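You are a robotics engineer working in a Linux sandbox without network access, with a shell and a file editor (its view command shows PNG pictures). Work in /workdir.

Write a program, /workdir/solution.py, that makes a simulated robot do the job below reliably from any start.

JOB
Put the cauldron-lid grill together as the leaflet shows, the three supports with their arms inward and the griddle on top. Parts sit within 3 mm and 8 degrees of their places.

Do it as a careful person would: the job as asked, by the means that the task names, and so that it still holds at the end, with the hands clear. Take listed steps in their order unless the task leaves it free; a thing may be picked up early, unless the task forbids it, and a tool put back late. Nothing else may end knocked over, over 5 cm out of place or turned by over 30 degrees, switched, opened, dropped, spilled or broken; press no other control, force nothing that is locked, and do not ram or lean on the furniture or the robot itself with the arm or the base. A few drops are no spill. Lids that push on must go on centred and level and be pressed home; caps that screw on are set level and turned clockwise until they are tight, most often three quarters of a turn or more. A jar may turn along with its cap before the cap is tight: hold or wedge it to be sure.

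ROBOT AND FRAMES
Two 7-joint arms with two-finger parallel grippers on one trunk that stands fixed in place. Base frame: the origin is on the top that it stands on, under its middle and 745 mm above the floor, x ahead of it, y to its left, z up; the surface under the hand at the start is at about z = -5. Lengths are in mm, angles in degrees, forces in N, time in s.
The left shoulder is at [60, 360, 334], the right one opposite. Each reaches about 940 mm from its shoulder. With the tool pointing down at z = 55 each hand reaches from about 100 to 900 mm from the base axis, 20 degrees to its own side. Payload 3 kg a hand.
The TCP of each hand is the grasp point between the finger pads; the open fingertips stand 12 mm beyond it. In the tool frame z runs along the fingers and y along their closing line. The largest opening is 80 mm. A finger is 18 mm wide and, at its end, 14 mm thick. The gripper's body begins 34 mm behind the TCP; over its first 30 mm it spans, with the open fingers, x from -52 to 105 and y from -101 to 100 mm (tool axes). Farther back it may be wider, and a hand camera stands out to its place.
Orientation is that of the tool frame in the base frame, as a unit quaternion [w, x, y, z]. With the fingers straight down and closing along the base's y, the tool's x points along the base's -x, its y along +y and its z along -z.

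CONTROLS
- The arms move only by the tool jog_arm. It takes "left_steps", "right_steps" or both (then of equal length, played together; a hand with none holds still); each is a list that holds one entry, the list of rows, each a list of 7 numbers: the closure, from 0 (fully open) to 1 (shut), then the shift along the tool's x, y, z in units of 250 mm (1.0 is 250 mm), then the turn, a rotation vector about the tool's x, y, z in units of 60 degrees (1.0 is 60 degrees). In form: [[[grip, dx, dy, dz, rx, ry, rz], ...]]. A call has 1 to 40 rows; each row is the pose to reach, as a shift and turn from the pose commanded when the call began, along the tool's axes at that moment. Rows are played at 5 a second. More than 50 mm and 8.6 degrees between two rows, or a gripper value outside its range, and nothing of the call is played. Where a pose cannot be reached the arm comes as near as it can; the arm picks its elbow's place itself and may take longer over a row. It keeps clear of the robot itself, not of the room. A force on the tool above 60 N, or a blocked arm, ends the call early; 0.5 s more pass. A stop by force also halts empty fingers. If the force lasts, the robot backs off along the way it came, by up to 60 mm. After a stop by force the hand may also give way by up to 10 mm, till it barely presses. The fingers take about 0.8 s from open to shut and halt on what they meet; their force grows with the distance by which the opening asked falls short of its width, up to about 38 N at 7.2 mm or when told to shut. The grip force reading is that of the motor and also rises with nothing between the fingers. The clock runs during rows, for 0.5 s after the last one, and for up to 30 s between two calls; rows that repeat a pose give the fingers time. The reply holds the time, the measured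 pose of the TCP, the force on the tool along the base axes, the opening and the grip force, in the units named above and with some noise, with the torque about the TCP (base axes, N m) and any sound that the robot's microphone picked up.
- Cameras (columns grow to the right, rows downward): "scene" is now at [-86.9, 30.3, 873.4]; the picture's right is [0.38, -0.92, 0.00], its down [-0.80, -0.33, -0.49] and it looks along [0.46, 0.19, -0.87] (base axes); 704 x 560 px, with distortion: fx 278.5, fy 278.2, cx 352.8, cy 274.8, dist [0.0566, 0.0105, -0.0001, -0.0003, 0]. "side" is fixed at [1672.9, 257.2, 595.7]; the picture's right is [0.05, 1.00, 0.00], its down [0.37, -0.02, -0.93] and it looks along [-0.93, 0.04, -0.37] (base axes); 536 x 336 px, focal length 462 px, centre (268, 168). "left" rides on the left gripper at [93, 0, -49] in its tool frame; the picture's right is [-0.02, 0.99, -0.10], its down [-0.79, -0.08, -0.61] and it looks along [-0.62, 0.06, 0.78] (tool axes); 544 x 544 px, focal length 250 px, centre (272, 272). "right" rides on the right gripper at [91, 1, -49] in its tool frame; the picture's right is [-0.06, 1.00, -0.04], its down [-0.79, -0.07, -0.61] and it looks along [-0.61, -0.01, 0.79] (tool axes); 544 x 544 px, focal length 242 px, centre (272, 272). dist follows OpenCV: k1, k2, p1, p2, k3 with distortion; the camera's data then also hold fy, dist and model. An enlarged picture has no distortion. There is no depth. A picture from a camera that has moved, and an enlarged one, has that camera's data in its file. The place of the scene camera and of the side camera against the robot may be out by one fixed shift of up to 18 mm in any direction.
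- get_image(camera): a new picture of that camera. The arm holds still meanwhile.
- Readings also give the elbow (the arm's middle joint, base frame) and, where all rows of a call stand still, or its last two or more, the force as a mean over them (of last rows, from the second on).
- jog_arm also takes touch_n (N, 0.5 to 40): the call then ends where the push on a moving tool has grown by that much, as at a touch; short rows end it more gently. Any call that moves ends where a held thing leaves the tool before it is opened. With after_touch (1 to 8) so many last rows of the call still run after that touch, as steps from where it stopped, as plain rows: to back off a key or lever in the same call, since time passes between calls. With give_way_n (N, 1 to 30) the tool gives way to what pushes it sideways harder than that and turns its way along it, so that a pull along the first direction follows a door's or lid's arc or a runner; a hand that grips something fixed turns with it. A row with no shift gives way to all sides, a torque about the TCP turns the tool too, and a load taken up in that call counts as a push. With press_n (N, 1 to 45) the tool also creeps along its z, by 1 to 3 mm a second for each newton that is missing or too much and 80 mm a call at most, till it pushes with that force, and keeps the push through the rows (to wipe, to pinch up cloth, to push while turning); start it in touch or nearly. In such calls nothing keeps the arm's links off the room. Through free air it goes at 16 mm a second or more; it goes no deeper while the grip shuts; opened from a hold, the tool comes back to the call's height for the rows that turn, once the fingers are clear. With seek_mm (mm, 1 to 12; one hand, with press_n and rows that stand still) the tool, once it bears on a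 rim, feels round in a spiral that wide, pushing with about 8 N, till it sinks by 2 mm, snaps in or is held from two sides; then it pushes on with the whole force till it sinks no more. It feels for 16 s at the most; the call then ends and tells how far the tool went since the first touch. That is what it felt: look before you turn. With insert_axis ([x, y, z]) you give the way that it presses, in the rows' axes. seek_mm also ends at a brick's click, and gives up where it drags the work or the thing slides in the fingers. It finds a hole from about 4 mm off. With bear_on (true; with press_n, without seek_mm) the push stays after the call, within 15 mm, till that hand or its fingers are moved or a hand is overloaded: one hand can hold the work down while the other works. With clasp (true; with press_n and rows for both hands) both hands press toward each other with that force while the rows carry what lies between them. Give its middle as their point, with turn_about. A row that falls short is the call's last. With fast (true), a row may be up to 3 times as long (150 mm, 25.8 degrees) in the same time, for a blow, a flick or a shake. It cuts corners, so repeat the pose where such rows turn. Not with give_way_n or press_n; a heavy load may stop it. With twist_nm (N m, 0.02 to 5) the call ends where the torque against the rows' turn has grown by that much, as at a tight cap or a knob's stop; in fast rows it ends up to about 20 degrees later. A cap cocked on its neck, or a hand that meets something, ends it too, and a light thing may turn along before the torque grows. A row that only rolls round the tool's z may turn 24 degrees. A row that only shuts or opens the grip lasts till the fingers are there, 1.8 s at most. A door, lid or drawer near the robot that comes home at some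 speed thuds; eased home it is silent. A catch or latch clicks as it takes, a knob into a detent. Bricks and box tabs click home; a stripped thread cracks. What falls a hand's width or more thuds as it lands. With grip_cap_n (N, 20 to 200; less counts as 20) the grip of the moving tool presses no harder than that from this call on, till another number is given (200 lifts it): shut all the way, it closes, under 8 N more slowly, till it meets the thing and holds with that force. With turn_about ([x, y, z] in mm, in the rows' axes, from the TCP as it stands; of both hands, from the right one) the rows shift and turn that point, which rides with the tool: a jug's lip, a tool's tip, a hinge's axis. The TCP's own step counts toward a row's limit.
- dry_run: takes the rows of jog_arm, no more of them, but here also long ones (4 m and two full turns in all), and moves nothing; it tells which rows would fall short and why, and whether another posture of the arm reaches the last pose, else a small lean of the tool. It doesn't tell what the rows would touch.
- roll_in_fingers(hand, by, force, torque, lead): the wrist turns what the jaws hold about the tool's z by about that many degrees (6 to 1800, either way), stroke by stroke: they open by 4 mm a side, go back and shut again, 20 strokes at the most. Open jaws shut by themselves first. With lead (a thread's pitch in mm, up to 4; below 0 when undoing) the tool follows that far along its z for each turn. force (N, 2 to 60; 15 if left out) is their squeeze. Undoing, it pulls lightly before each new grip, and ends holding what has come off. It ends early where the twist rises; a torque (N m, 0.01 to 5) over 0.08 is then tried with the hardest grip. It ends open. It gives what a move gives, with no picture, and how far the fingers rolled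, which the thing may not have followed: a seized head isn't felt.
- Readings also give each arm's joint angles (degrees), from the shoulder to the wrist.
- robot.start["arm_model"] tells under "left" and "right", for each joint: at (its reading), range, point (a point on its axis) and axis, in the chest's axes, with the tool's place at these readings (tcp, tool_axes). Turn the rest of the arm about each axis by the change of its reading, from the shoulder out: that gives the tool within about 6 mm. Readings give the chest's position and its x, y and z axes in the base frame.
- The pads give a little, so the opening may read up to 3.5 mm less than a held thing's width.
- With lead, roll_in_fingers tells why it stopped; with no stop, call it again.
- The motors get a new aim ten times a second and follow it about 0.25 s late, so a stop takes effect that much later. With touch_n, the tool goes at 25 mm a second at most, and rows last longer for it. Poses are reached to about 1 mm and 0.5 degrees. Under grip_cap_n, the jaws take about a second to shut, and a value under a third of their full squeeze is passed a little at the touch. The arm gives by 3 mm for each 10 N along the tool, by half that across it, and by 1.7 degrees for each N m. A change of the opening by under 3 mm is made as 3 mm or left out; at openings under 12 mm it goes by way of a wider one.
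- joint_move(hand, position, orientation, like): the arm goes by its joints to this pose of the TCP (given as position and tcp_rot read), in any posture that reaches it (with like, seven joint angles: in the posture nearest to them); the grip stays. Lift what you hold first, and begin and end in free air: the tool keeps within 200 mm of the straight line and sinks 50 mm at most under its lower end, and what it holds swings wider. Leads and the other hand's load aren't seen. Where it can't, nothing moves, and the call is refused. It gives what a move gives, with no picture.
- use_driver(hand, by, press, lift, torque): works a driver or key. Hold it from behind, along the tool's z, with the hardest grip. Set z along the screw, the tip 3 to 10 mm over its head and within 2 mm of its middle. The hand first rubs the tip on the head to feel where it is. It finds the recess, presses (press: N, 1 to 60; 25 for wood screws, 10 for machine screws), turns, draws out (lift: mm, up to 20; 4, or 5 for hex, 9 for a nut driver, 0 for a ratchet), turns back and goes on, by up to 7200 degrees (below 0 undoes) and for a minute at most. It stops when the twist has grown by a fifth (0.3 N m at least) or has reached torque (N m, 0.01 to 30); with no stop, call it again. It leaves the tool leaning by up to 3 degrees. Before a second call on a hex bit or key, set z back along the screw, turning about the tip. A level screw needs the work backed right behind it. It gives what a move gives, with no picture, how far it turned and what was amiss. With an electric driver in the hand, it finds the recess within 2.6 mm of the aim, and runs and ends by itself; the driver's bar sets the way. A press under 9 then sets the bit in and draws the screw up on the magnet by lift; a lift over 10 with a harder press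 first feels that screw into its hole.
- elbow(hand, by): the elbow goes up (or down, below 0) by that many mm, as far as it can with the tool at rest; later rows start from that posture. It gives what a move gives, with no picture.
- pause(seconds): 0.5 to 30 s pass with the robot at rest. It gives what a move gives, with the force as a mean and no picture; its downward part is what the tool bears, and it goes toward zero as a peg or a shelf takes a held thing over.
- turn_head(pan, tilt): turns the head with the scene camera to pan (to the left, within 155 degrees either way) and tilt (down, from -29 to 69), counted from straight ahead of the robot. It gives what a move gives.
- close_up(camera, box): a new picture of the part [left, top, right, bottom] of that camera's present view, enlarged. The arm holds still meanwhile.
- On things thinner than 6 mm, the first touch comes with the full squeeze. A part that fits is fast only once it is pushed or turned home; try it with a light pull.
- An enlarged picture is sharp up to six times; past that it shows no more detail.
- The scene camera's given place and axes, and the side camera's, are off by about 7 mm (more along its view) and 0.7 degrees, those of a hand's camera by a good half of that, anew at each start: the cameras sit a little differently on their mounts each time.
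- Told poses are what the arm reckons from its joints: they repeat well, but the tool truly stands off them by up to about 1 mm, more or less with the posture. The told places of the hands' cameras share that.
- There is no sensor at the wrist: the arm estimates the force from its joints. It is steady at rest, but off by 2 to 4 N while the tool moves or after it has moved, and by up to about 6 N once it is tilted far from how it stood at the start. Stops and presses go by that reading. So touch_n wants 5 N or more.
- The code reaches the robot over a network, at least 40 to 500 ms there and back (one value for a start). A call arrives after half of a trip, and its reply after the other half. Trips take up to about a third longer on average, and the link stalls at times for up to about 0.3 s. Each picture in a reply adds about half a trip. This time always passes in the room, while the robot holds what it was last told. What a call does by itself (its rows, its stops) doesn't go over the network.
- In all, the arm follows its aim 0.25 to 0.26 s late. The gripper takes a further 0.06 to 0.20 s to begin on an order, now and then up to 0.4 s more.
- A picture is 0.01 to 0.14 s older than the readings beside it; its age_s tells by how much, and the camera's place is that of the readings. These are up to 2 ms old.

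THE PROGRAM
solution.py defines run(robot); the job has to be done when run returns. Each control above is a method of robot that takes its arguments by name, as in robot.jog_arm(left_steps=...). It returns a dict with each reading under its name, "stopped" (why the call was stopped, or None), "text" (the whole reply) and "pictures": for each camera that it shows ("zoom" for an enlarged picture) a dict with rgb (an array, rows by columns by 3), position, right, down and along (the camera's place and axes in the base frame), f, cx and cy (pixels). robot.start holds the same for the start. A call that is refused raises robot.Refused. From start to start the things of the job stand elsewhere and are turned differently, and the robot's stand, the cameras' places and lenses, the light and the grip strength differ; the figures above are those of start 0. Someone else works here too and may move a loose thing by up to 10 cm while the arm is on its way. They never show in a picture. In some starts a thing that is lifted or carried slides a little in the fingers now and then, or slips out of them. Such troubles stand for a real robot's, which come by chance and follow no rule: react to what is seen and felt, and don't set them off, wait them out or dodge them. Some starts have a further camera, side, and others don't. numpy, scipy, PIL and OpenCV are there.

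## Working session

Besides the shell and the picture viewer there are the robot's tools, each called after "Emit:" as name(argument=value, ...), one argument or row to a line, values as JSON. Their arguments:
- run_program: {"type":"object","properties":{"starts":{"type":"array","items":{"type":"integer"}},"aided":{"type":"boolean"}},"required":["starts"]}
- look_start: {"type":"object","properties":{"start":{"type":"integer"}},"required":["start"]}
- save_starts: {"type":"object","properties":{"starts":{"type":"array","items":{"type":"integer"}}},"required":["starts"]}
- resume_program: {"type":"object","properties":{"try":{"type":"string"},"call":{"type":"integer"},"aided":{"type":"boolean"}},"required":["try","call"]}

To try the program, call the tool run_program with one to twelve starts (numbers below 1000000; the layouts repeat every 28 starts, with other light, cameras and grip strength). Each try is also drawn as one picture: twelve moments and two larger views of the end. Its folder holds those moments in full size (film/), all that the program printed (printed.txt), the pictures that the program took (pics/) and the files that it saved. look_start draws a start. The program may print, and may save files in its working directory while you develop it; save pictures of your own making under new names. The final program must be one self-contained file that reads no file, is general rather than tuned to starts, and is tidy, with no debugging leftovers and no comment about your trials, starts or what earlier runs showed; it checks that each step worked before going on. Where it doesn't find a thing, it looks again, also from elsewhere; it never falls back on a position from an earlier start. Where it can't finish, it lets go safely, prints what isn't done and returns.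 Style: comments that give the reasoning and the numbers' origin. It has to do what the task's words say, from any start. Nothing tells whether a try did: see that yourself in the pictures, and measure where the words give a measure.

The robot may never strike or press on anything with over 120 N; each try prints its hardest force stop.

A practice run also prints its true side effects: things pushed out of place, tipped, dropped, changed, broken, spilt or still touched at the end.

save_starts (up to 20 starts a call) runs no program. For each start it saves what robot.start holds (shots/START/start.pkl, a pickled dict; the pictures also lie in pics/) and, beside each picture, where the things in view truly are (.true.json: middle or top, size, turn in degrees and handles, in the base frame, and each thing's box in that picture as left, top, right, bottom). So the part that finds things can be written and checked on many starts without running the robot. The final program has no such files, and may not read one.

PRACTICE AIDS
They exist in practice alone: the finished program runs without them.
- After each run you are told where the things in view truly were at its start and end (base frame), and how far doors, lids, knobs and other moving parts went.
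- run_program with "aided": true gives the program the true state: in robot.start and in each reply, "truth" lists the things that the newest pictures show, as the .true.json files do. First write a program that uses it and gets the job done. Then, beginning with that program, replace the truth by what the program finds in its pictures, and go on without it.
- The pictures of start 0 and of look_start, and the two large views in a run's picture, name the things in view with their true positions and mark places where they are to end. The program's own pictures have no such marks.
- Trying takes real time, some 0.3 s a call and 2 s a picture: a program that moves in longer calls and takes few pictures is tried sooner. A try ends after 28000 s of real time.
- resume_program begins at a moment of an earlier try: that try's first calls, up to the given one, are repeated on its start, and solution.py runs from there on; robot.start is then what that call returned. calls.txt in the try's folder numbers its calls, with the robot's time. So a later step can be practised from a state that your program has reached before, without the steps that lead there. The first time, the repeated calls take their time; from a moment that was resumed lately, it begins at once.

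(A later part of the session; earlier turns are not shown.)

```bash
cd /workdir && cat src/10_geom.py src/20_solid.py src/30_shapes.py
```

```text
import contextlib
import functools
import heapq
import itertools
import math
from dataclasses import dataclass

import cv2
import numpy as np
from scipy.optimize import least_squares
from scipy.spatial import ConvexHull
from scipy.spatial.transform import Rotation

# ------------------------------------------------------------------ frames
# Poses are 4 x 4 matrices; lengths are in mm and angles in degrees.

UP = np.array([0.0, 0.0, 1.0])
norm = np.linalg.norm
inv = np.linalg.inv


def unit(v):
    v = np.asarray(v, float)
    return v / np.maximum(norm(v, axis=-1, keepdims=True), 1e-9)


def turn_matrix(v):
    return Rotation.from_rotvec(np.asarray(v, float), degrees=True).as_matrix()


def turn_vector(m):
    return Rotation.from_matrix(m[..., :3, :3]).as_rotvec(degrees=True)


def pose(at=(0, 0, 0), turn=(0, 0, 0)):
    """A pose from a place and a rotation vector or matrix."""
    m = np.eye(4)
    m[:3, :3] = turn[:3, :3] if np.ndim(turn) == 2 else turn_matrix(turn)
    m[:3, 3] = at
    return m


def spin(angle):
    return pose(turn=[0, 0, angle])


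def apply(m, points):
    return np.asarray(points) @ m[:3, :3].T + m[:3, 3]


def moved(m, shift=(0, 0, 0), turn=(0, 0, 0)):
    """The pose shifted, and turned about its own origin, along the outer frame's axes."""
    return pose(m[:3, 3] + shift, turn_matrix(turn) @ m[:3, :3])


def heading(v):
    return np.degrees(np.arctan2(v[1], v[0]))


def angle_between(a, b):
    return np.degrees(np.arccos(np.clip(unit(a) @ unit(b), -1, 1)))


def spread(a, b, step):
    """Points about a step apart between a and b, clear of both ends."""
    a, b = np.asarray(a, float), np.asarray(b, float)
    n = max(1, round(norm(b - a) / step))
    return a + np.outer((np.arange(n) + 0.5) / n, b - a)


# ------------------------------------------------------------------ solids
# Each solid tells its edges as seen from an eye (points and their directions),
# which points it hides from that eye, and how far points are from its surface.

class Lathe:
    """A closed profile of (radius, height) corners, turned about z."""

    def __init__(self, profile, creases):
        self.a = np.array(profile, float)
        self.b = np.roll(self.a, -1, 0)
        self.creases = creases  # the corners that show as circles
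        self.shows = True

    @functools.cache
    def circles(self, step):
        found = []
        for r, z in self.a[list(self.creases)]:
            t = np.linspace(0, 2 * np.pi, int(np.clip(2 * np.pi * r / step, 16, 160)), False)
            c, s = np.cos(t), np.sin(t)
            found.append(np.c_[r * c, r * s, z + 0 * t, -s, c, 0 * t])
        return np.vstack(found)

    def edges(self, eye, step):
        found = [self.circles(step)]
        away = np.hypot(*eye[:2])
        for (r, z0), (r1, z1) in zip(self.a, self.b):
            if r == r1 and z1 > z0 + 3 and r < away:  # an outer wall has two outlines
                for side in (-1, 1):
                    t = np.arctan2(eye[1], eye[0]) + side * np.arccos(r / away)
                    x, y = r * np.cos(t), r * np.sin(t)
                    found.append(spread([x, y, z0, *UP], [x, y, z1, *UP], step))
        return np.vstack(found)

    def hides(self, eye, points):
        ray = unit(eye - points)
        rise = np.where(abs(ray[:, 2:]) < 1e-4, 1e-4, ray[:, 2:])
        (r, z), (dr, dz) = self.a.T, (self.b - self.a).T
        # The ray meets a profile side at the fraction u of it: a quadratic in u.
        t0, dt = (z - points[:, 2:]) / rise, dz / rise
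        x, y = points[:, :1] + t0 * ray[:, :1], points[:, 1:2] + t0 * ray[:, 1:2]
        dx, dy = dt * ray[:, :1], dt * ray[:, 1:2]
        a, b, c = dx * dx + dy * dy - dr * dr + 1e-12, x * dx + y * dy - r * dr, x * x + y * y - r * r
        root = b * b - a * c
        hidden = np.zeros(len(points), bool)
        for sign in (-1, 1):
            u = (sign * np.sqrt(abs(root)) - b) / a
            hidden |= ((root > 0) & (u >= 0) & (u <= 1) & (t0 + u * dt > 0.4)).any(1)
        return hidden

    def distance(self, points):
        p = np.c_[np.hypot(points[:, 0], points[:, 1]), points[:, 2]][:, None] - self.a
        side = self.b - self.a
        u = np.clip((p * side).sum(2) / (side * side).sum(1), 0, 1)
        level = p[..., 1] / (side[:, 1] + 1e-9)
        inside = ((level >= 0) & (level < 1) & (level * side[:, 0] > p[..., 0])).sum(1) % 2
        return norm(p - u[..., None] * side, axis=2).min(1) * (1 - 2 * inside)


class Block:
    """A convex outline of (x, z) corners with a width along y, put at a pose."""

    def __init__(self, outline, width, at=np.eye(4), shows=True):
        near, far = (apply(at, [(x, y, z) for x, z in outline]) for y in (-width / 2, width / 2))
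        self.lines = [*zip(near, np.roll(near, 1, 0)), *zip(far, np.roll(far, 1, 0)), *zip(near, far)]
        self.shows = shows
        self.faces = np.unique(ConvexHull(np.vstack([near, far])).equations.round(6), axis=0)

    def edges(self, eye, step):
        return line_edges(self, step)

    def hides(self, eye, points):
        out = points @ self.faces[:, :3].T + self.faces[:, 3] + 0.03
        rate = unit(eye - points) @ self.faces[:, :3].T + 1e-9
        t = -out / rate
        return np.where(rate < 0, t, 0).max(1) < np.where(rate > 0, t, 1e9).min(1)

    def distance(self, points):
        out = points @ self.faces[:, :3].T + self.faces[:, 3]
        return out.max(1)


class Cover:
    """A shape at a pose that hides edges but shows none itself."""

    def __init__(self, shape, at):
        self.shape, self.back, self.shows = shape, inv(at), False

    def hides(self, eye, points):
        return self.shape.hides(apply(self.back, eye), apply(self.back, points))


def box(x0, x1, z0, z1):
    return [(x0, z0), (x1, z0), (x1, z1), (x0, z1)]


@functools.cache
def line_edges(owner, step):
    found = [spread([*a, *unit(b - a)], [*b, *unit(b - a)], max(step, norm(b - a) / 40))
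             for a, b in owner.lines]
    return np.vstack([np.zeros((0, 6)), *found])


class Shape:
    """Solids, and further straight lines that show on them, all at one scale."""

    def __init__(self, solids, lines=(), scale=1.0):
        self.solids, self.lines, self.scale = solids, lines, scale

    @functools.lru_cache(maxsize=64)
    def scaled(self, scale):
        return Shape(self.solids, self.lines, scale)

    def edges(self, eye, step):
        found = np.vstack([line_edges(self, step),
                           *(s.edges(eye / self.scale, step) for s in self.solids if s.shows)])
        found[:, :3] *= self.scale
        return found

    def points(self):
        """Points along all edges, for telling extent and collisions."""
        return self.scale * np.vstack([s.edges(np.array([1e4, 0, 0]), 6.0) for s in self.solids])[:, :3]

    def hides(self, eye, points):
        return np.any([s.hides(eye / self.scale, points / self.scale) for s in self.solids], 0)

    def distance(self, points):
        return self.scale * np.min([s.distance(points / self.scale) for s in self.solids], 0)


def gap_between(shape, at, other, other_at):
    """About the least distance between two shapes; below 0 where they overlap."""
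    return min(shape.distance(apply(inv(at) @ other_at, other.points)).min(),
               other.distance(apply(inv(other_at) @ at, shape.points)).min())


# ------------------------------------------------------------------ the grill and the hand
# The figures are measured from close pictures, for a grill whose deck is 200 mm wide.
# Grills differ in size by one common factor, which the program measures first.
# Each part's origin is the middle of its foot; the body's is the middle of its deck.

def square(half, z, at=np.eye(4)):
    corners = apply(at, [(x, y, z) for x, y in box(-half, half, -half, half)])
    return list(zip(corners, np.roll(corners, 1, 0)))


TABLE_GUESS = -5.0  # good to 10 mm; enough to aim the first close pictures
DECK_HEIGHT = 50.0  # over the table
BOARD_HEIGHT = 10.0  # the boards that the parts are laid out on
SOCKETS = [spin(90 + 120 * i) @ pose([88, 0, 0]) for i in range(3)]  # x points outward
DECK = Shape([Block(box(-99.7, 99.7, -44.5, -2.6), 199.4, shows=False)],
             square(99.7, -2.6))  # its outline lies at the foot of a bevel
BODY = Shape(
    DECK.solids + [Block(box(-9.4, 9.4, 0, 15.8), 18.8, at) for at in SOCKETS]
    + [Lathe([(0, 0), (13.9, 0), (13.9, 13.8), (12, 16), (7.9, 16), (7.9, 35.6), (6.8, 37), (0, 37)], range(1, 7))],
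    DECK.lines + [line for at in SOCKETS for line in square(5.5, 15.8, at)])


# Loose colour tests on log(R, G, B). They only spare the search hopeless places.

def red(c):
    return c[..., 0] - c[..., 1] > 0.3


def brass(c):
    return c[..., 1] - c[..., 2] > 0.5


def grey(c):
    return (c[..., 1] - c[..., 2] < 0.45) & (c[..., 0] - c[..., 1] < 0.5)


def black(c):
    return grey(c) & (c.mean(-1) < np.log(105))


def pale(c):
    return grey(c) & (c.mean(-1) > np.log(100))


def around(radius, z):
    return [(radius, 0, z), (0, radius, z), (-radius, 0, z), (0, -radius, z)]


@dataclass(eq=False)
class Hold:
    """A way to take a part."""
    width: float  # between the fingers
    point: tuple  # where the pads' middles go
    ledge: float = 0  # the height that the fingertips have to stay above
    spins: tuple = tuple(range(0, 360, 15))  # the tool's turns about the part's axis
    cost: float = 0  # for the planner, in degrees of the tool's lean


@dataclass(eq=False)
class Kind:
    name: str
    shape: Shape
    tint: object  # its colour test
    probes: list  # points inside it, where that colour has to show
    seat: float = 0  # the height of its foot over the deck, once it is in place
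    lead: float = 0  # how far it goes down from meeting its pin or socket to its seat
    holds: tuple = ()


GRILL = Kind("grill body", BODY, red, [(x, y, -5) for x, y in box(-82, 82, -82, 82)])
PAN = Kind(  # too wide for the jaws, so it is taken by the collar round its hole
    "drip pan",
    Shape([Lathe([(14.6, 0), (72, 0), (72, 22), (68.9, 22), (68.9, 4), (17.9, 4), (17.9, 12), (14.6, 12)],
                 (0, 1, 2, 3, 6, 7))]),
    grey, around(44, 3), seat=0, lead=37, holds=(Hold(36, (0, 0, 8), ledge=4),))
HEAD = Kind(
    "burner head",
    Shape([Lathe([(0, 0), (26.9, 0), (26.9, 30.1), (6, 30.1), (6, 49.2), (0, 50)], range(1, 5))]),
    grey, around(14, 29), seat=16, lead=21, holds=(Hold(54, (0, 0, 21)),))
RING = Kind(
    "flame ring",
    Shape([Lathe([(6.5, 0), (27, 0), (27, 13), (6.5, 13)], range(4))]),
    brass, around(17, 12), seat=46.1, lead=20, holds=(Hold(54, (0, 0, 7)),))
CAP = Kind(
    "burner cap",
    Shape([Lathe([(0, 0), (28.5, 0), (28.5, 11), (0, 13.2)], (1, 2))]),
    black, around(17, 6), seat=59.1, lead=7, holds=(Hold(57, (0, 0, 6)),))
SUPPORT = Kind(  # post, arm (along -x), lip and peg
    "lid support",
    Shape([Block(box(-7.1, 7.5, 20, 87.5), 12),
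           Block([(-7.1, 87.5), (-36.5, 87.5), (-36.5, 81), (-7.1, 68)], 12),
           Block([(7.5, 87.5), (7.5, 97.7), (2.6, 91.8), (2.6, 87.5)], 12),
           Block(box(-5, 5, 0.3, 20), 10)]),
    black, [(0, 0, 30), (0, 0, 55), (0, 0, 80), (-22, 0, 82)], seat=0, lead=16,
    holds=(Hold(12, (0, 0, 67.5), spins=(0, 180)),  # by its cheeks, as deep as the palm allows
           Hold(44, (-14.5, 0, 83), spins=(90, 270), cost=25)))  # from its back to its arm's tip
PEGLESS = Shape(SUPPORT.shape.solids[:3])  # what shows of a support in its holder or socket
GRIDDLE = Kind(  # taken by its knob; it goes down between the supports' lips
    "griddle",
    Shape([Lathe([(0, 0), (89, 0), (89, 5.6), (70, 12.8), (50, 19.2), (30, 23), (10.6, 25.2),
                  (10.6, 36.5), (13.8, 36.5), (13.8, 51.4), (0, 52)], (1, 2, 3, 4, 9))]),
    black, around(58, 8), seat=87.5, lead=10.5, holds=(Hold(28, (0, 0, 43)),))

LEAFLET = Kind(  # a sloping card on a stand; its origin is the middle of its lower edge
    "leaflet",
    Shape([Block([(0, 0), (186, 0), (148, 256)], 405, shows=False)],
          square(1, 0, pose([74, 0, 128], [0, -60, 0]) @ np.diag([148, 202.5, 1, 1]))),
    pale, [(0.578 * z, y, z) for z in (8, 70) for y in (-190, -70, 60, 190)])
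LEAFLET_FOOT = Shape(LEAFLET.shape.solids, list(itertools.pairwise(  # its top is often out of sight
    np.array([[50, -202.5, 87], [0, -202.5, 0], [0, 202.5, 0], [50, 202.5, 87]]))))

# The leaflet's steps 2 to 7 (step 1 is the body itself).
STEPS = [PAN, HEAD, RING, CAP, SUPPORT, SUPPORT, SUPPORT, GRIDDLE]
WIDE = (PAN, GRIDDLE)  # in the hand, these hide the body from the hand's camera

# The hand in its tool frame, from the robot's data and from side views of it.
FINGERTIP = [(-10.5, -6.5), (10.5, -6.5), (10, 9), (6.5, 12), (-6.5, 12), (-10, 9)]
PAD_MIDDLE = 3.0  # beyond the TCP
PALM = Shape([Block([(-16, -34), (16, -34), (21, -42), (21, -110), (-21, -110), (-21, -42)], 203)])
HAND_REST = Shape([*PALM.solids,
                   Block(box(-53, -21, -82, -42), 38),  # the box at its back
                   Block([(21, -100), (21, -80), (92, -42), (106, -42), (118, -72), (95, -90)], 50),
                   Lathe([(0, -290), (46, -290), (46, -148), (90, -148), (90, -108), (0, -108)], (1, 3, 4))])
MAST = Shape([Lathe([(0, 0), (50, 0), (50, 90), (0, 90)], (1, 2)),  # the scene camera's, facing ahead
              Block(box(-112, 70, 90, 118), 56),
              Block([(-28, 118), (12, 118), (-140, 800), (-180, 800)], 36)])
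ARM_BASE = Shape([Lathe([(0, 0), (100, 0), (100, 410), (0, 410)], (1, 2))])


@functools.lru_cache(maxsize=64)
def fingers(opening):
    shank = [(5, -6.5), (14.5, -6.5), (25, -22), (25, -34), (9, -34)]
    solids = []
    for side in (0, 180):
        solids += [Block(FINGERTIP, 13.5, spin(side) @ pose([0, opening / 2 + 6.75, 0])),
                   Block(shank, 22, spin(side + 90) @ pose([opening / 2, 0, 0]))]
    return Shape(solids)
```

```bash
cd /workdir && cat src/40_vision.py src/45_find.py
```

```text
# ------------------------------------------------------------------ fitting shapes to pictures

def log_colour(rgb):
    """Logarithms make contrast count alike in bright and dim light; 20 keeps black's grain down."""
    return np.log(rgb + 20)


def sample(image, pixels):
    return cv2.remap(image, pixels.astype(np.float32), None, cv2.INTER_LINEAR,
                     borderMode=cv2.BORDER_REPLICATE)


def balanced(directions, count):
    """Indices that pick all directions about equally often, so that a shape's short
    sides count as much as its long ones and a mere long line is not taken for it."""
    skip = len(directions) // 60 + 1
    alike = np.maximum(directions @ directions[::skip].T, 0) ** 2
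    weight = np.cumsum(1 / (2 + skip * (alike * alike).sum(1)))
    return np.searchsorted(weight, weight[-1] * (np.arange(count) + 0.5) / count)


class View:
    """A picture with its pinhole camera."""

    def __init__(self, rgb, camera, f, centre):
        self.rgb, self.camera, self.f, self.centre = rgb, camera, f, np.asarray(centre, float)
        self.size = np.array(rgb.shape[1::-1])
        self.image = cv2.GaussianBlur(rgb.astype(np.float32), (0, 0), 1.0)
        self.screens, self.fields = [], {}

    @classmethod
    def of(cls, picture):
        axes = np.array([picture["right"], picture["down"], picture["along"]]).T
        camera = pose(picture["position"], Rotation.from_matrix(axes).as_matrix())
        # The told centre counts from the picture's corner, arrays from a pixel's middle.
        return cls(picture["rgb"], camera, picture["f"], [picture["cx"] - 0.5, picture["cy"] - 0.5])

    def pixels(self, seen):
        return seen[..., :2] / np.maximum(seen[..., 2:], 1.0) * self.f + self.centre

    def project(self, points):
        return self.pixels(apply(inv(self.camera), points))

    def per_mm(self, points):
        return self.f / max(np.median(apply(inv(self.camera), points)[..., 2]), 50)

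    def contains(self, pixels):
        return ((pixels > 3) & (pixels < self.size - 4)).all(-1)

    def screen(self, obstacles):
        """Notes what may stand in the way, each (shape, pose), and the box of pixels that it fills."""
        for shape, at in obstacles:
            pixels = self.project(apply(at, shape.points))
            self.screens.append((Cover(shape, at), pixels.min(0) - 20, pixels.max(0) + 20))
        return self

    def shows(self, points):
        """Which points of the base frame lie in the picture with no screen before them."""
        pixels = self.project(points)
        free = self.contains(pixels)
        for cover, low, high in self.screens:
            behind = free & ((pixels > low) & (pixels < high)).all(1)
            if behind.any():
                free[behind] = ~cover.hides(self.camera[:3, 3], points[behind])
        return free

    def edges(self, shape, at, step, whole=False):
        """The shape's visible edge points, their pixels, and the edges' normals there."""
        seen = inv(self.camera) @ at
        eye = inv(seen)[:3, 3]
        edges = shape.edges(eye, step)
        edges = edges[~shape.hides(eye, edges[:, :3])]
        edges = edges if whole else edges[self.shows(apply(at, edges[:, :3]))]
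        pixels = self.pixels(apply(seen, edges[:, :3]))
        along = unit(self.pixels(apply(seen, edges[:, :3] + 0.1 * edges[:, 3:])) - pixels)
        return edges[:, :3], pixels, along[:, ::-1] * [1, -1]

    def outline(self, shape, at, width):
        """Pairs of points, that far (mm) inside and outside the shape's silhouette."""
        eye = apply(inv(at), self.camera[:3, 3])
        edges = shape.edges(eye, 4.0)
        rays = unit(edges[:, :3] - eye)
        pairs = edges[:, None, :3] + unit(np.cross(edges[:, 3:], rays))[:, None] * [[width], [-width]]
        inside = shape.hides(eye, (eye + 3 * (pairs - eye)).reshape(-1, 3)).reshape(-1, 2)
        pairs[inside[:, 1]] = pairs[inside[:, 1], ::-1]
        return pairs[inside.sum(1) == 1]

    def standout(self, inner, outer):
        """Near 1 where the inner pixels share a colour that the outer ones lack, else near 0."""
        inner, outer = (log_colour(sample(self.image, pixels)) for pixels in (inner, outer))
        own = np.median(inner, 1, keepdims=True)
        return np.tanh((norm(outer - own, axis=2) - norm(inner - own, axis=2)) / 0.3).mean(1)

    def match(self, pixels, normals, band):
        """How far along its normal each point's edge lies, and how sure that is (0 to 1).

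        Every step of colour within the band (px) votes, by its contrast and its nearness."""
        stride = max(1.0, band / 8)
        reach = np.ceil(2.5 * band / stride) + 6
        s = np.arange(-reach, reach + 1) * stride
        line = pixels[:, None] + s[:, None] * normals[:, None]
        along = (normals[:, ::-1] * [1, -1])[:, None]
        strips = [sample(self.image, line + d * along) for d in (-6, -4, -2, 0, 2, 4, 6)]
        colour = np.mean(strips, 0)
        slope = norm(colour[:, 3:-1] - colour[:, 1:-3], axis=2)
        before, peak, after = slope[:, :-2], slope[:, 1:-1], slope[:, 2:]
        top = (peak > before) & (peak >= after)
        at = s[3:-3] + stride * top * (after - before) / np.maximum(2 * (2 * peak - before - after), 1e-6)
        across = norm(log_colour(colour[:, 5:-1]) - log_colour(colour[:, 1:-5]), axis=2)
        oblique = norm(log_colour(strips[-1]) - log_colour(strips[0]), axis=2)[:, 3:-3]
        grain = min(np.quantile(across, 0.2), 0.03)
        contrast = top * np.maximum(across - 0.4 * np.maximum(oblique - 3 * grain, 0) - grain, 0)
        vote = contrast ** 2 / (contrast ** 2 + (0.04 + 2 * grain) ** 2) * np.exp(-0.5 * (at / band) ** 2)
        share = (vote * contrast ** 0.25) ** 3 + 1e-12
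        return (share * at).sum(1) / share.sum(1), vote.max(1)

    def field(self, blur):
        """Each pixel's edge direction as a doubled angle, of length near 1 on a clear edge."""
        blur = round(max(blur, 1.0) * 2) / 2
        if blur not in self.fields:
            field = np.zeros((*self.rgb.shape[:2], 3), np.float32)
            for channel in cv2.split(self.image):
                # A blurred step's slope, times 2.5 blurs, is the step's height.
                gy, gx = np.gradient(log_colour(cv2.GaussianBlur(channel, (0, 0), blur)) * 2.5 * math.hypot(blur, 1.5))
                field += np.dstack([gx * gx - gy * gy, 2 * gx * gy, gx * gx + gy * gy])
            field[[0, -1]] = field[:, [0, -1]] = 0
            self.fields[blur] = field[..., :2] / (field[..., 2:] + 0.1 ** 2)
        return self.fields[blur]


def search(view, shape, probes, tint, poses, reach, step):
    """Slides each pose over the table, up to reach either way, till the shape's edges lie
    on edges of the picture. Returns (score, pose) of the best places, the best first."""
    ticks = np.arange(-round(reach / step), round(reach / step) + 1) * step
    grid = np.stack(np.meshgrid(ticks, ticks, 0.0), -1).reshape(-1, 3)
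    shifts = (grid @ view.camera[:3, :3])[:, None]
    back, hits = inv(view.camera), []
    for at in poses:
        pixels = view.pixels(apply(back @ at, probes) + shifts)
        alive = np.arange(len(grid))
        if tint:
            alive = alive[(tint(log_colour(sample(view.image, pixels))) & view.contains(pixels)).mean(1) > 0.7]
        if not len(alive):
            continue
        typical = moved(at, grid[alive].mean(0))
        points, _, normals = view.edges(shape, typical, 4.0, whole=True)
        pairs = apply(back @ at, view.outline(shape, typical, step))
        if len(points) < 20 or len(pairs) < 8:
            continue
        seen = apply(back @ at, points)
        field = view.field(0.5 * step * view.per_mm(apply(at, points)))
        doubled = np.c_[normals[:, 0] ** 2 - normals[:, 1] ** 2, 2 * normals.prod(1)]
        outward = unit(pairs[:, 1] - pairs[:, 0])
        for count in (16, 50, 200):  # a few points weed most places out
            some, ends = balanced(doubled, count), balanced(outward, count)
            score = (sample(field, view.pixels(seen[some] + shifts[alive])) * doubled[some]).sum(2).mean(1)
            score += 0.5 * view.standout(*(view.pixels(pairs[ends, i] + shifts[alive]) for i in (0, 1)))
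            best = np.argsort(-score)[:max(len(alive) // 8, 30)]
            alive, score = alive[best], score[best]
        for _ in range(3):
            if len(alive):
                hits.append((float(score[0]), moved(at, grid[alive[0]])))
                apart = norm(grid[alive] - grid[alive[0]], axis=1) > 20
                alive, score = alive[apart], score[apart]
    return sorted(hits, key=lambda hit: -hit[0])


def fit(views, shape, place, doubt, widths):
    """Least-squares fit of a shape's edges to pictures.

    place(x) gives the shape's pose for the unknowns x, and doubt is how far each of them
    may be from zero. The band in which edges are sought narrows through widths (mm).
    Returns the share of edges found, and the pose."""
    doubt = np.asarray(doubt, float)
    x, found = np.zeros(len(doubt)), []
    for width in widths:
        lhs, rhs, found = np.diag(doubt ** -2.0), -x / doubt ** 2, []
        at, nudged = place(x), [place(x + d) for d in np.diag(doubt * 1e-3)]
        for view in views:
            points, pixels, normals = view.edges(shape, at, 2.0)
            if len(points) < 8:
                continue
            band = max(width * view.per_mm(apply(at, points)), 1.0)
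            offset, sure = view.match(pixels, normals, band)
            rates = np.array([((view.project(apply(m, points)) - pixels) * normals).sum(1)
                              for m in nudged]).T / (doubt * 1e-3)
            # Neighbouring points err together, so each counts for less than its band says.
            weight = sure / (2 * band) ** 2
            lhs += rates.T @ (rates * weight[:, None])
            rhs += rates.T @ (weight * offset)
            found.append(sure)
        x = x + np.linalg.solve(lhs, rhs)
    return float(np.concatenate(found).mean()) if found else 0.0, place(x)


# ------------------------------------------------------------------ finding things

NARROWING = (2.5, 2, 1.5, 1, 0.7, 0.5, 0.35)  # mm; from a search's step to the models' accuracy


@dataclass(eq=False)
class Thing:
    kind: Kind
    at: np.ndarray
    scale: float
    found: float = 0  # how well the pictures bore it out

    @property
    def shape(self):
        return self.kind.shape.scaled(self.scale)

    @property
    def shown(self):
        return (PEGLESS if self.kind is SUPPORT else self.kind.shape).scaled(self.scale)

    @property
    def points(self):
        return apply(self.at, self.shape.points)

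    @property
    def place(self):
        return self.at[:3, 3]

    @property
    def middle(self):
        return self.points.mean(0)


def sized(at, scale):
    return at @ np.diag([scale, scale, scale, 1.0])


def refine(views, shape, at, doubt, widths=NARROWING):
    """A fit of the pose's shift and turn along the base's axes."""
    return fit(views, shape, lambda x: moved(at, x[:3], x[3:]), doubt, widths)


def fit_held(view, shape, tool, held):
    """A fit of a held part. The pads fix it across them; along them it may slide and pivot."""
    return fit([view], shape, lambda x: tool @ pose(x[:3], x[3:]) @ held,
               [3, 0.5, 3, 0.5, 5, 0.5], (3, *NARROWING, 0.25))


def best_of(fits):
    return max(fits, key=lambda f: f[0], default=(0.0, None))


def varied(hits, each, total):
    """The best poses of a search, with only so many of them at any one spot."""
    taken = []
    for _, at in hits:
        if len(taken) < total and sum(norm((at - other)[:3, 3]) < 20 for other in taken) < each:
            taken.append(at)
    return taken


def find_body(view):
    """The body in an overview: first its square deck, then which way round its sockets stand."""
    def standing(x, y, yaw, scale):
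        return sized(pose([x, y, TABLE_GUESS + DECK_HEIGHT * scale], [0, 0, yaw]), scale)

    scales, fits = np.arange(0.88, 1.15, 0.06), []
    decks = search(view, DECK, GRILL.probes, red,
                   [standing(450, 0, yaw, scale) for scale in scales for yaw in range(0, 90, 5)], 450, 6)
    for _, deck in decks[:3]:
        poses = [standing(*deck[:2, 3], heading(deck[:, 0]) + quarter + turn, scale)
                 for scale in np.r_[scales, scales + 0.03] for quarter in (0, 90, 180, 270) for turn in (-2, 0, 2)]
        for _, at in search(view, BODY, GRILL.probes, red, poses, 24, 3)[:2]:
            first = np.r_[at[:2, 3], heading(at[:, 0]), norm(at[:, 0])]
            fits.append(fit([view], BODY, lambda x: standing(*first + x), [8, 8, 4, 0.05], (3, 2, 1.5, 1, 0.7)))
    found, at = best_of(fits)
    if found < 0.5:  # the right way round gives about 0.7, a wrong one 0.4
        return None
    scale = norm(at[:, 0])
    return Thing(GRILL, sized(at, 1 / scale), scale, found)


def find_again(view, body, shape, reach):
    """(share of edges found, pose) of the body, sought near where it was."""
    poses = [moved(body.at, UP * rise, UP * turn) for rise in (-24, -12, 0, 12, 24) for turn in range(-30, 31, 3)]
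    hits = search(view, shape, body.scale * np.array(GRILL.probes), None, poses, reach, 4)
    return best_of(refine([view], shape, at, [5, 5, 10, 0.5, 0.5, 3], (4, 3, 2, 1.5, 1, 0.7, 0.5))
                   for at in varied(hits, 3, 6))


def find_leaflet(view, middle, table):
    """The leaflet's stand, as an obstacle. It has a size of its own."""
    poses = [sized(pose([*middle[:2], table], [0, 0, yaw]) @ pose([300, 0, 0]), scale)
             for yaw in range(0, 360, 3) for scale in (0.96, 1.0, 1.04)]  # it faces the work
    found, at = best_of(
        fit([view], LEAFLET.shape, lambda x: sized(moved(at, [x[0], x[1], 0], UP * x[2]), 1 + x[3]),
            [10, 10, 3, 0.04], (6, 5, 4, 3, 2.5))
        for at in varied(search(view, LEAFLET_FOOT, LEAFLET.probes, pale, poses, 420, 10), 2, 16))
    if found < 0.58:  # other straight edges in the room give less
        return None
    scale = norm(at[:, 0])
    return Thing(LEAFLET, sized(at, 1 / scale), scale, found)


def guesses(view, part, poses, middles, reach, count):
    """Where, near the middles, the picture may show such a part in one of the poses."""
    poses = [moved(at, [x, y, 0]) for at in poses for x, y, *_ in middles]
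    step = 5 if part.kind in (PAN, GRIDDLE) else 3
    return varied(search(view, part.shown, part.scale * np.array(part.kind.probes), part.kind.tint,
                         poses, reach, step), 2, count)


def laid_out(view, part, table, middles, reach, count):
    """Guesses of where such a part lies as someone would lay it out."""
    board = table + BOARD_HEIGHT
    if part.kind is SUPPORT:  # it stands loosely in a holder, and its arm tips it by about 3 degrees
        poses = [pose(UP * board, UP * yaw) @ pose(turn=[0, -3, 0]) for yaw in range(0, 360, 12)]
        return guesses(view, part, poses, middles, reach, 2 * count)
    level = guesses(view, part, [pose(UP * board), pose(UP * table)], middles, reach, count)
    radius, poses = part.shape.points[:, 0].max(), []
    for span in (1.1, 1.7):  # or it leans from the table onto a board's edge, so many radii away
        tilt = np.degrees(np.arcsin(BOARD_HEIGHT / (span * radius)))
        poses += [pose(UP * (table + BOARD_HEIGHT / span), apply(spin(yaw), [tilt, 0, 0])) for yaw in range(0, 360, 45)]
    return level + guesses(view, part, poses, [at[:3, 3] for at in level], 15, count)


def likeness(view, shape, at):
    """How well the picture bears the shape out: 1 or more for a part in plain sight."""
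    points, pixels, normals = view.edges(shape, at, 2.0)
    pairs = apply(at, view.outline(shape, at, 1.5))
    pairs = view.project(pairs[view.shows(pairs.mean(1))])
    if len(points) < 20 or len(pairs) < 8:
        return 0.0
    sure = view.match(pixels, normals, max(0.4 * view.per_mm(apply(at, points)), 1.0))[1]
    some = balanced(np.c_[normals[:, 0] ** 2 - normals[:, 1] ** 2, 2 * normals.prod(1)], 400)
    pairs = pairs[balanced(unit(pairs[:, 1] - pairs[:, 0]), 200)]
    in_sight = view.shows(apply(at, shape.points)).mean()
    return (sure[some].mean() + 0.5 * view.standout(pairs[None, :, 0], pairs[None, :, 1])[0]) * in_sight ** 0.25


def judge(views, part, poses):
    """Fits each pose to all the pictures; returns a thing for each spot, the likeliest first."""
    things = []
    for at in poses:
        at = refine(views, part.shown, at, [5, 5, 3, 4, 4, 8])[1]
        things.append(Thing(part.kind, at, part.scale, np.mean([likeness(view, part.shown, at) for view in views])))
    things.sort(key=lambda thing: -thing.found)
    return [thing for i, thing in enumerate(things)
            if all(norm(thing.middle - other.middle) > 20 for other in things[:i])]


def polish(views, thing):
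    """Shakes a fit out of a near miss, in which some of its edges lie on their neighbours."""
    for _ in range(4):
        jolts = [pose(thing.middle + x[:3], x[3:]) @ pose(-thing.middle) for x in 4 * np.r_[np.eye(6), -np.eye(6)]]
        best = judge(views, thing, [jolt @ thing.at for jolt in jolts])[0]
        if best.found < thing.found + 0.02:
            break
        thing = best
    return thing


def same_spot(views, thing, other):
    """Whether two sightings are of one and the same thing in the pictures."""
    middles = np.array([thing.middle, other.middle])
    return all(norm(np.subtract(*view.project(middles))) < 22 * view.per_mm(middles) for view in views)
```

```bash
cd /workdir && cat src/50_arm.py src/55_calib.py src/60_plan.py
```

```text
# ------------------------------------------------------------------ the arms

class Setback(Exception):
    """A step did not work out; the job looks again and tries anew."""


FINGERS_DOWN = pose(turn=[0, 180, 0])  # the hand's camera is then on the side of -x
ROW_TIME = 0.2
TOUCH = 7  # N; the force reading is off by up to 4 N in motion
HIGH = 350  # a TCP this high clears the leaflet (270 mm) even where a joint move sags by 50


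def downward(yaw, pitch=0, at=(0, 0, 0)):
    """A tool pose with the fingers down; pitch leans it so that its camera's side rises."""
    return pose(at) @ spin(yaw) @ FINGERS_DOWN @ pose(turn=[0, pitch, 0])


class Arm:
    def __init__(self, robot, side):
        self.robot, self.side = robot, side
        start, model = robot.start, robot.start["arm_model"][side]
        chest = pose(start["chest position"], np.transpose(start["chest axes"]))
        self.zero, self.limits = np.array(model["at"]), np.array(model["range"], float)
        self.pivots = apply(chest, model["point"])
        self.axes = unit(model["axis"]) @ chest[:3, :3].T
        self.zero_tool = chest @ pose(model["tcp"], turn_vector(np.transpose(model["tool_axes"])))
        self.shoulder = self.pivots[0]
        self.outward = np.sign(self.shoulder[1])
        self.read(start)
        self.opening = float(np.clip(self.gap, 0, 80))
        self.wide = View.of(start["pictures"][side])
        self.mount = inv(self.tool) @ self.wide.camera  # as told
        self.mount_error = np.eye(4)  # as found by calibration
        self.parked = False

    def read(self, reply):
        w, x, y, z = reply[f"{self.side}_tcp_rot"]
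        self.tool = pose(reply[f"{self.side}_position"], Rotation.from_quat([x, y, z, w]).as_matrix())
        self.joints = np.array(reply[f"{self.side}_joint angles"], float)
        self.gap = reply[f"{self.side}_finger_gap"]
        self.force = np.array(reply[f"{self.side}_ft_force"], float)
        self.stopped = reply["stopped"]

    # Kinematics, for many poses at once.

    def forward(self, joints):
        """The tool's poses, and the joints' places and axes."""
        m = np.tile(np.eye(4), (len(joints), 1, 1))
        pivots, axes = [], []
        for pivot, axis, angle in zip(self.pivots, self.axes, (joints - self.zero).T):
            pivots.append(m[:, :3, :3] @ pivot + m[:, :3, 3])
            axes.append(m[:, :3, :3] @ axis)
            m[:, :3, :3] = m[:, :3, :3] @ turn_matrix(np.outer(angle, axis))
            m[:, :3, 3] = pivots[-1] - m[:, :3, :3] @ pivot
        return m @ self.zero_tool, np.stack(pivots, 1), np.stack(axes, 1)

    def solve(self, tools):
        """Joint angles with the elbow up, and how far they are from a limit (below 0: no reach)."""
        tools = np.array(tools)
        low, high = self.limits.T.copy()
        low[3] = 28  # the elbow is straight at 27 degrees
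        joints = np.tile([0.0, 10, 0, 120, 0, 50, 0], (len(tools), 1))
        joints[:, 0] = heading((tools[:, :3, 3] - self.shoulder).T) * self.axes[0, 2]
        rest = inv(self.forward(joints)[0]) @ tools
        roll = np.arctan2(rest[:, 1, 0] - rest[:, 0, 1], rest[:, 0, 0] + rest[:, 1, 1])
        joints[:, 6] = np.degrees(roll) * (self.axes[6] @ self.zero_tool[:3, 2])
        for steps_left in range(30, 0, -1):
            now, pivots, axes = self.forward(joints)
            # 300 mm of shift weigh as much as a radian of turn.
            error = np.c_[(tools - now)[:, :3, 3] / 300, np.radians(turn_vector(tools @ inv(now)))]
            rates = np.concatenate([np.cross(axes, now[:, None, :3, 3] - pivots) / 300, axes], 2)
            undo = rates @ inv(rates.transpose(0, 2, 1) @ rates + 1e-3 * np.eye(6))
            wish = np.zeros_like(joints)
            wish[:, 2] = -0.3 * np.radians(joints[:, 2]) * (steps_left > 5)
            left = error - np.einsum("nj,njk->nk", wish, rates)
            change = np.degrees(wish + np.einsum("njk,nk->nj", undo, left))
            joints += change * np.minimum(1, 25 / (abs(change).max(1, keepdims=True) + 1e-9))
            joints[:, :6] = np.clip(joints[:, :6], low[:6], high[:6])
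        middle = self.limits[6].mean()
        joints[:, 6] = (joints[:, 6] - middle + 180) % 360 - 180 + middle
        margin = np.minimum(joints - low, high - joints).min(1)
        return joints, np.where(norm(error, axis=1) * 300 < 0.5, margin, -1)

    # Moves. Rows count from the measured pose, so each move also mends the last one's error.

    def rows(self, tools):
        rows, last = [], np.zeros(3)
        for tool in tools:
            step = inv(self.tool) @ tool
            turn = turn_vector(step)
            if norm(turn - last) > 180:  # past half a turn the vector flips over
                turn -= 360 * unit(turn)
            rows.append([1 - self.opening / 80, *(step[:3, 3] / 250), *(turn / 60)])
            last = turn
        return {f"{self.side}_steps": [np.array(rows).tolist()]}

    def play(self, tools, **options):
        """Plays tool poses as rows; says whether they ran to their end."""
        for first in range(0, len(tools), 40):
            self.read(self.robot.jog_arm(**self.rows(tools[first:first + 40]), **options))
            if self.stopped:
                return False
        return True

    def line(self, goal, speed, **options):
        """Goes straight toward the goal at an even speed (mm/s); says whether nothing stopped it."""
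        shift, turn = goal[:3, 3] - self.tool[:3, 3], turn_vector(goal @ inv(self.tool))
        count = int(max(norm(shift) / (speed * ROW_TIME), norm(turn) / 6)) + 1
        return self.play([moved(self.tool, shift * t, turn * t)
                          for t in np.arange(1, count + 1) / count], **options)

    def move(self, goal, speed=120, **options):
        """A straight move that has to arrive."""
        # After a push the robot's aim lies beyond the tool, and the next move is out by that much.
        if self.line(goal, speed, **options) and norm((goal - self.tool)[:3, 3]) > 2.5:
            self.line(goal, speed, touch_n=TOUCH)
        self.expect(goal)

    def way_to(self, goal):
        """Poses along a straight line with a soft start and end, on which the wrist turns
        the way round that its limits allow."""
        joints = self.solve([goal])[0][0]
        start, shift = self.tool[:3, 3], goal[:3, 3] - self.tool[:3, 3]
        for count in itertools.count(int(norm(shift) / 28) + 2):
            ease = 0.5 - 0.5 * np.cos(np.linspace(0, np.pi, count + 1))[:, None]
            way = self.forward(self.joints + ease * (joints - self.joints))[0]
            if norm(turn_vector(way[1:] @ inv(way[:-1])), axis=1).max() < 7:
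                break
        way[:, :3, 3] = start + ease * shift
        way[-1] = goal
        return way

    def reaches(self, goal, *further):
        """Whether the robot's own check passes these poses. It alone knows how near the
        arm may come to the rest of the robot."""
        way = self.way_to(goal)
        rows = self.rows([*way[1::len(way) // 10 + 1], goal, *further])
        return "fall short" not in self.robot.dry_run(**rows)["text"]

    def glide(self, goal):
        """A long move that has to arrive."""
        if self.solve([goal])[1][0] < 0:
            raise Setback(f"the {self.side} hand can't reach there")
        way = self.way_to(goal)
        # A call turns less than half a turn, beyond which a rotation vector is ill-behaved.
        turned = np.cumsum(norm(turn_vector(way[1:] @ inv(way[:-1])), axis=1))
        leg = turned // (turned[-1] / (turned[-1] // 150 + 1) + 1e-6)
        for i in np.unique(leg):
            if not self.play(way[1:][leg == i]):
                break
        self.expect(goal)

    def expect(self, goal):
        miss = inv(goal) @ self.tool
        if self.stopped or norm(miss[:3, 3]) > 4 or norm(turn_vector(miss)) > 3:
            raise Setback(f"the {self.side} hand did not arrive ({self.stopped or 'it fell short'})")

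    def lifted(self, tool, height):
        """The pose raised to the height at least; a stretched arm draws in on the way."""
        inward = unit((self.shoulder - tool[:3, 3]) * [1, 1, 0])
        goals = [moved(tool, UP * max(height - tool[2, 3], 0) + inward * d) for d in (0, 40, -40, 100)]
        return goals[np.argmax(self.solve(goals)[1] > 3)]

    def rise(self, height=HIGH):
        if self.tool[2, 3] < height - 5:
            self.line(self.lifted(self.tool, height), 200)

    def swing(self, goal):
        """A joint move through free air. It also brings the elbow back up, which drifts during rows."""
        x, y, z, w = Rotation.from_matrix(goal[:3, :3]).as_quat().tolist()
        try:
            self.read(self.robot.joint_move(hand=self.side, position=goal[:3, 3].tolist(),
                                            orientation=[w, x, y, z], like=self.solve([goal])[0][0].tolist()))
        except self.robot.Refused:
            self.glide(goal)

    def travel(self, goal):
        """Takes the empty hand to the goal over the top of everything."""
        self.unpark()
        self.rise()
        if self.opening < 80:
            self.grip(80)
        self.swing(self.lifted(goal, HIGH))
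        if goal[2, 3] < HIGH:
            self.move(goal, 200)

    def aloft(self, yaw):
        yaw *= self.outward
        return downward(yaw, at=self.shoulder * [1, 1, 0] + apply(spin(yaw), [520, 0, 600]))

    def park(self):
        """High up and then out to its own side, over the booths. There the arm is out of the
        scene camera's view, and its shoulder bulges least toward the other arm."""
        if not self.parked:
            self.rise(450)
            self.swing(self.aloft(0))
            self.swing(self.aloft(95))
            self.parked = True

    def unpark(self):
        if self.parked:
            self.swing(self.aloft(0))
            self.parked = False

    def grip(self, opening):
        self.opening = float(np.clip(opening, 0, 80))
        self.play([self.tool])

    def eye(self, tool):
        """The camera's pose at a pose of the tool."""
        return tool @ self.mount @ self.mount_error

    def facing(self, point, yaw, pitch, off, distance):
        """The tool pose that has the point so far from the camera, and so many degrees off
        the fingers' line. The fingers hide what lies more than 50 degrees off."""
        return downward(yaw, pitch, point) @ pose(-self.mount[:3, 3] - turn_matrix([0, -off, 0]) @ UP * distance)

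    def would_see(self, tool, points, obstacles):
        """The share of the points that the camera would see from this pose of the tool."""
        self.wide.camera, self.wide.screens = self.eye(tool), []
        return self.wide.screen(obstacles).shows(points).mean()

    def look(self, points, margin):
        """An enlarged picture of the points, with a margin (mm) round them."""
        seen = apply(inv(self.eye(self.tool)), points)
        pixels = self.wide.pixels(seen)
        pad = margin * self.wide.f / np.maximum(seen[:, 2:], 30)
        low = np.clip((pixels - pad).min(0), 0, self.wide.size)
        high = np.clip((pixels + pad).max(0), 0, self.wide.size)
        half = np.clip((high - low).max(), self.wide.size.min() / 6, self.wide.size.min() - 2) / 2
        middle = np.clip((low + high) / 2, half, self.wide.size - half)
        reply = self.robot.close_up(camera=self.side, box=[int(v) for v in (*middle - half, *middle + half)])
        view = View.of(reply["pictures"]["zoom"])
        # The camera's pose is told with more digits than the tool's.
        self.tool = view.camera @ inv(self.mount)
        view.camera = self.eye(self.tool)
        return view.screen([(PALM, self.tool), (fingers(round(self.gap)), self.tool)])


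def overview(robot):
    """One sharp picture of all that the arms can reach, pieced together from six enlargements."""
    robot.turn_head(pan=0, tilt=60)
    wide = View.of(robot.get_image(camera="scene")["pictures"]["scene"])
    f, centre, size = 1200.0, np.array([920.0, 520.0]), (1840, 1080)
    total, weights = np.zeros((size[1], size[0], 3), np.float32), np.full(size[::-1], 1e-6, np.float32)
    for middle in itertools.product((-0.48, 0, 0.48), (-0.2, 0.23)):  # as tangents of the view angle
        corners = np.clip((middle + np.outer([-1, 1], [0.3, 0.24])) * wide.f + wide.centre, 0, wide.size)
        reply = robot.close_up(camera="scene", box=[int(v) for v in corners.ravel()])
        tile = View.of(reply["pictures"]["zoom"])
        warp = np.c_[np.eye(2) * f / tile.f, centre - tile.centre * f / tile.f]
        fade = np.outer(*(np.minimum(np.arange(n), np.arange(n)[::-1]) for n in tile.size[::-1]))
        weight = cv2.warpAffine(fade.astype(np.float32), warp, size)
        total += cv2.warpAffine(tile.rgb, warp, size) * weight[..., None]
        weights += weight
    return View((total / weights[..., None]).astype(np.uint8), wide.camera, f, centre)


def calibrate(arm, body):
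    """Finds how the hand's camera truly sits, and the body's true place and size, from
    pictures of the body at several distances and turns of the wrist. Returns the body."""
    bearing, sightings = heading(body.place - arm.shoulder), []
    for turn, pitch, distance in ((0, 0, 390), (0, 0, 210), (90, 20, 300), (90, 0, 200), (180, 0, 210)):
        tool = arm.facing(body.place, bearing - arm.outward * turn, pitch, 25, distance)
        if arm.solve([tool])[1][0] < 3:
            continue
        (arm.glide if sightings else arm.travel)(tool)
        view = arm.look(body.points, 40)
        found, at = find_again(view, body, body.shape, 60)
        if found < 0.45:
            raise Setback(f"the {arm.side} hand's camera doesn't find the grill's body")
        at = refine([view], body.shape, at, [5, 5, 10, 1, 1, 1], (1, 0.7, 0.5, 0.35, 0.35))[1]
        points, pixels, _ = view.edges(body.shape, at, 6.0)
        sightings.append((view, arm.tool @ arm.mount, points, pixels))
        body = Thing(GRILL, pose(at[:3, 3], [0, 0, heading(at[:, 0])]), body.scale)

    def misses(x):
        at, error = sized(moved(body.at, x[:3], x[3:6]), 1 + x[6] / 100), pose(x[7:10], x[10:])
        return np.concatenate([(view.pixels(apply(inv(told @ error) @ at, points)) - pixels).ravel()
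                               / view.per_mm(body.place) for view, told, points, pixels in sightings])

    # The weak pull toward zero only matters if some of the poses were out of reach.
    x = least_squares(lambda x: np.r_[misses(x), 0.02 * x[7:]], np.zeros(13)).x
    if len(sightings) < 3 or misses(x).std() > 0.5:  # they agree to 0.1 mm while the body stays put
        raise Setback("the pictures of the grill's body don't agree")
    arm.mount_error = pose(x[7:10], x[10:])
    return Thing(GRILL, moved(body.at, x[:3], x[3:6]), body.scale * (1 + x[6] / 100))


# ------------------------------------------------------------------ planning grasps and looks

PITCHES = (0, 10, -10, 20, -20, 28, -28, 35, -35, 42, -42)
WITHDRAWAL = pose([0, 0, -45])  # takes the open fingers clear of any part


@dataclass
class Plan:
    arm: Arm
    grasp: np.ndarray  # the tool in the part's frame
    width: float
    seat: np.ndarray  # the part's place in the body's frame
    cost: float

    @property
    def opening(self):
        return min(round(self.width) + 18, 80)


def grasps(thing):
    """(hold, tool pose in the part's frame) for all ways to take it."""
    for hold, pitch in itertools.product(thing.kind.holds, PITCHES):
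        tool = downward(0, pitch) @ pose([0, 0, -PAD_MIDDLE])
        tips = apply(tool, [(x, 0, z) for x, z in FINGERTIP])[:, 2].min()
        point = thing.scale * np.array(hold.point)
        point[2] = max(point[2], thing.scale * hold.ledge + 1.5 - tips)
        for turn in hold.spins:
            yield hold, pose(point) @ spin(turn) @ tool


def strain(margin):
    """The cost of coming this near (degrees) to a joint's limit."""
    return np.where(margin < 2, np.inf, 0.3 * np.maximum(22 - margin, 0) ** 2)


def room(shape, at, obstacles):
    """The least distance from the shape to any of the obstacles, each (shape, pose); 30 at most."""
    points = apply(at, shape.points)
    low, high, least = points.min(0) - 30, points.max(0) + 30, 30.0
    for other, other_at in obstacles:
        points = apply(other_at, other.points)
        if (points.max(0) > low).all() and (points.min(0) < high).all():
            least = min(least, gap_between(shape, at, other, other_at))
    return least


def crowding(tool, opening, obstacles, table):
    """The cost of how near the hand comes to other things on its way down to this pose and back."""
    jaws, way = fingers(opening), [*(moved(tool, UP * rise) for rise in (0, 25, 60)), tool @ WITHDRAWAL]
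    least = min(room(shape, at, obstacles) - spare for at in way for shape, spare in ((jaws, 0), (HAND_REST, 3)))
    least = min(least, apply(tool, HAND_REST.points)[:, 2].min() - table - 2 * BOARD_HEIGHT)
    sunk = max(table - apply(tool, jaws.points)[:, 2].min(), 0)
    return np.inf if least < 1 else 0.6 * max(9 - least, 0) ** 2 + 0.2 * (30 - least) + 10 * sunk


def plans(thing, arm, body, seats, obstacles, table, failures):
    """The grasps with which the hand can both take the part and set it in a seat, the easiest first."""
    holds, tools = zip(*grasps(thing))
    tools, queue = np.array(tools), []
    picks, puts = thing.at @ tools, body.at @ np.array(seats)[:, None] @ tools
    lean = np.degrees(np.arccos(np.clip(-picks[:, 2, 2], -1, 1)) + np.arccos(np.clip(-tools[:, 2, 2], -1, 1))
                      + abs(np.arcsin(picks[:, 2, 1]))) / 2
    costs = lean + [hold.cost for hold in holds]
    for failed in failures:  # another line for the fingers may do better
        near = norm(picks[:, :3, 3] - failed[:3, 3], axis=1) < 20
        costs += 40 * near * (picks[:, :3, 1] @ failed[:3, 1]) ** 4
    joints, margin = arm.solve(picks)
    margin = np.minimum(margin, arm.solve(pose(UP * 150) @ picks)[1])
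    put_joints, put_margin = arm.solve(puts.reshape(-1, 4, 4))
    put_margin = np.minimum(put_margin, arm.solve(pose(UP * 130) @ puts.reshape(-1, 4, 4))[1])
    for i in np.flatnonzero(np.isfinite(strain(margin))):
        # A round part may go in at any turn: that of any grasp with the same lean.
        alike = [i] if thing.kind is SUPPORT else np.flatnonzero(norm(tools[:, 2] - tools[i, 2], axis=1) < 1e-6)
        for s, j in itertools.product(range(len(seats)), alike):
            n = s * len(tools) + j
            roll = abs(put_joints[n, 6] - joints[i, 6]) + abs(joints[i, 6] - arm.joints[6])
            heapq.heappush(queue, (costs[i] + strain(margin[i]) + strain(put_margin[n]) + 0.03 * roll, False, i, s, j))

    @functools.cache
    def crowded(i, s, opening):
        if gap_between(HAND_REST, tools[i], thing.shape, np.eye(4)) < 2:
            return np.inf
        return crowding(picks[i] if s is None else puts[s, i], opening, obstacles, table)

    offered = set()
    while queue and np.isfinite(queue[0][0]):  # crowding is slow to tell, so only front runners get it
        cost, whole, i, s, j = heapq.heappop(queue)
        if i in offered:
            continue
        plan = Plan(arm, tools[i], thing.scale * holds[i].width, seats[s] @ tools[j] @ inv(tools[i]), cost)
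        if whole:
            offered.add(i)
            yield plan
        else:
            cost += crowded(i, None, plan.opening) + crowded(j, s, plan.opening)
            heapq.heappush(queue, (cost, True, i, s, j))


def viewpoint(arm, thing, obstacles, earlier):
    """A tool pose from which the camera sees the thing well, and from another side than the earlier views."""
    middle, marks = thing.middle, apply(thing.at, thing.shown.points)
    tools = np.array([arm.facing(middle, yaw, pitch, off, distance) for yaw in range(0, 360, 30)
                      for pitch, off in ((0, 10), (0, 35), (-12, 38)) for distance in (230, 330)])
    rays = arm.eye(tools)[:, :3, 3] - middle
    joints, margin = arm.solve(tools)
    costs = strain(margin) + 0.1 * norm(rays, axis=1) + 0.03 * abs(joints - arm.joints).sum(1)
    # Seen from straight above, or from one side only, a disc's tilt is in doubt.
    costs += np.maximum(35 - angle_between(rays, UP), 0)
    for view in earlier:
        costs += 2 * np.maximum(55 - angle_between(rays, view.camera[:3, 3] - middle), 0)
    queue = sorted((cost, False, i) for i, cost in enumerate(costs) if np.isfinite(cost))
    while queue:
        cost, whole, i = heapq.heappop(queue)
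        if whole and arm.reaches(tools[i]):
            return tools[i]
        if not whole and min(room(shape, tools[i], obstacles) for shape in (HAND_REST, fingers(80))) > 25:
            heapq.heappush(queue, (cost + 150 * (1 - arm.would_see(tools[i], marks, obstacles)), True, i))
    raise Setback(f"the {arm.side} hand can't get a look at the {thing.kind.name}")
```

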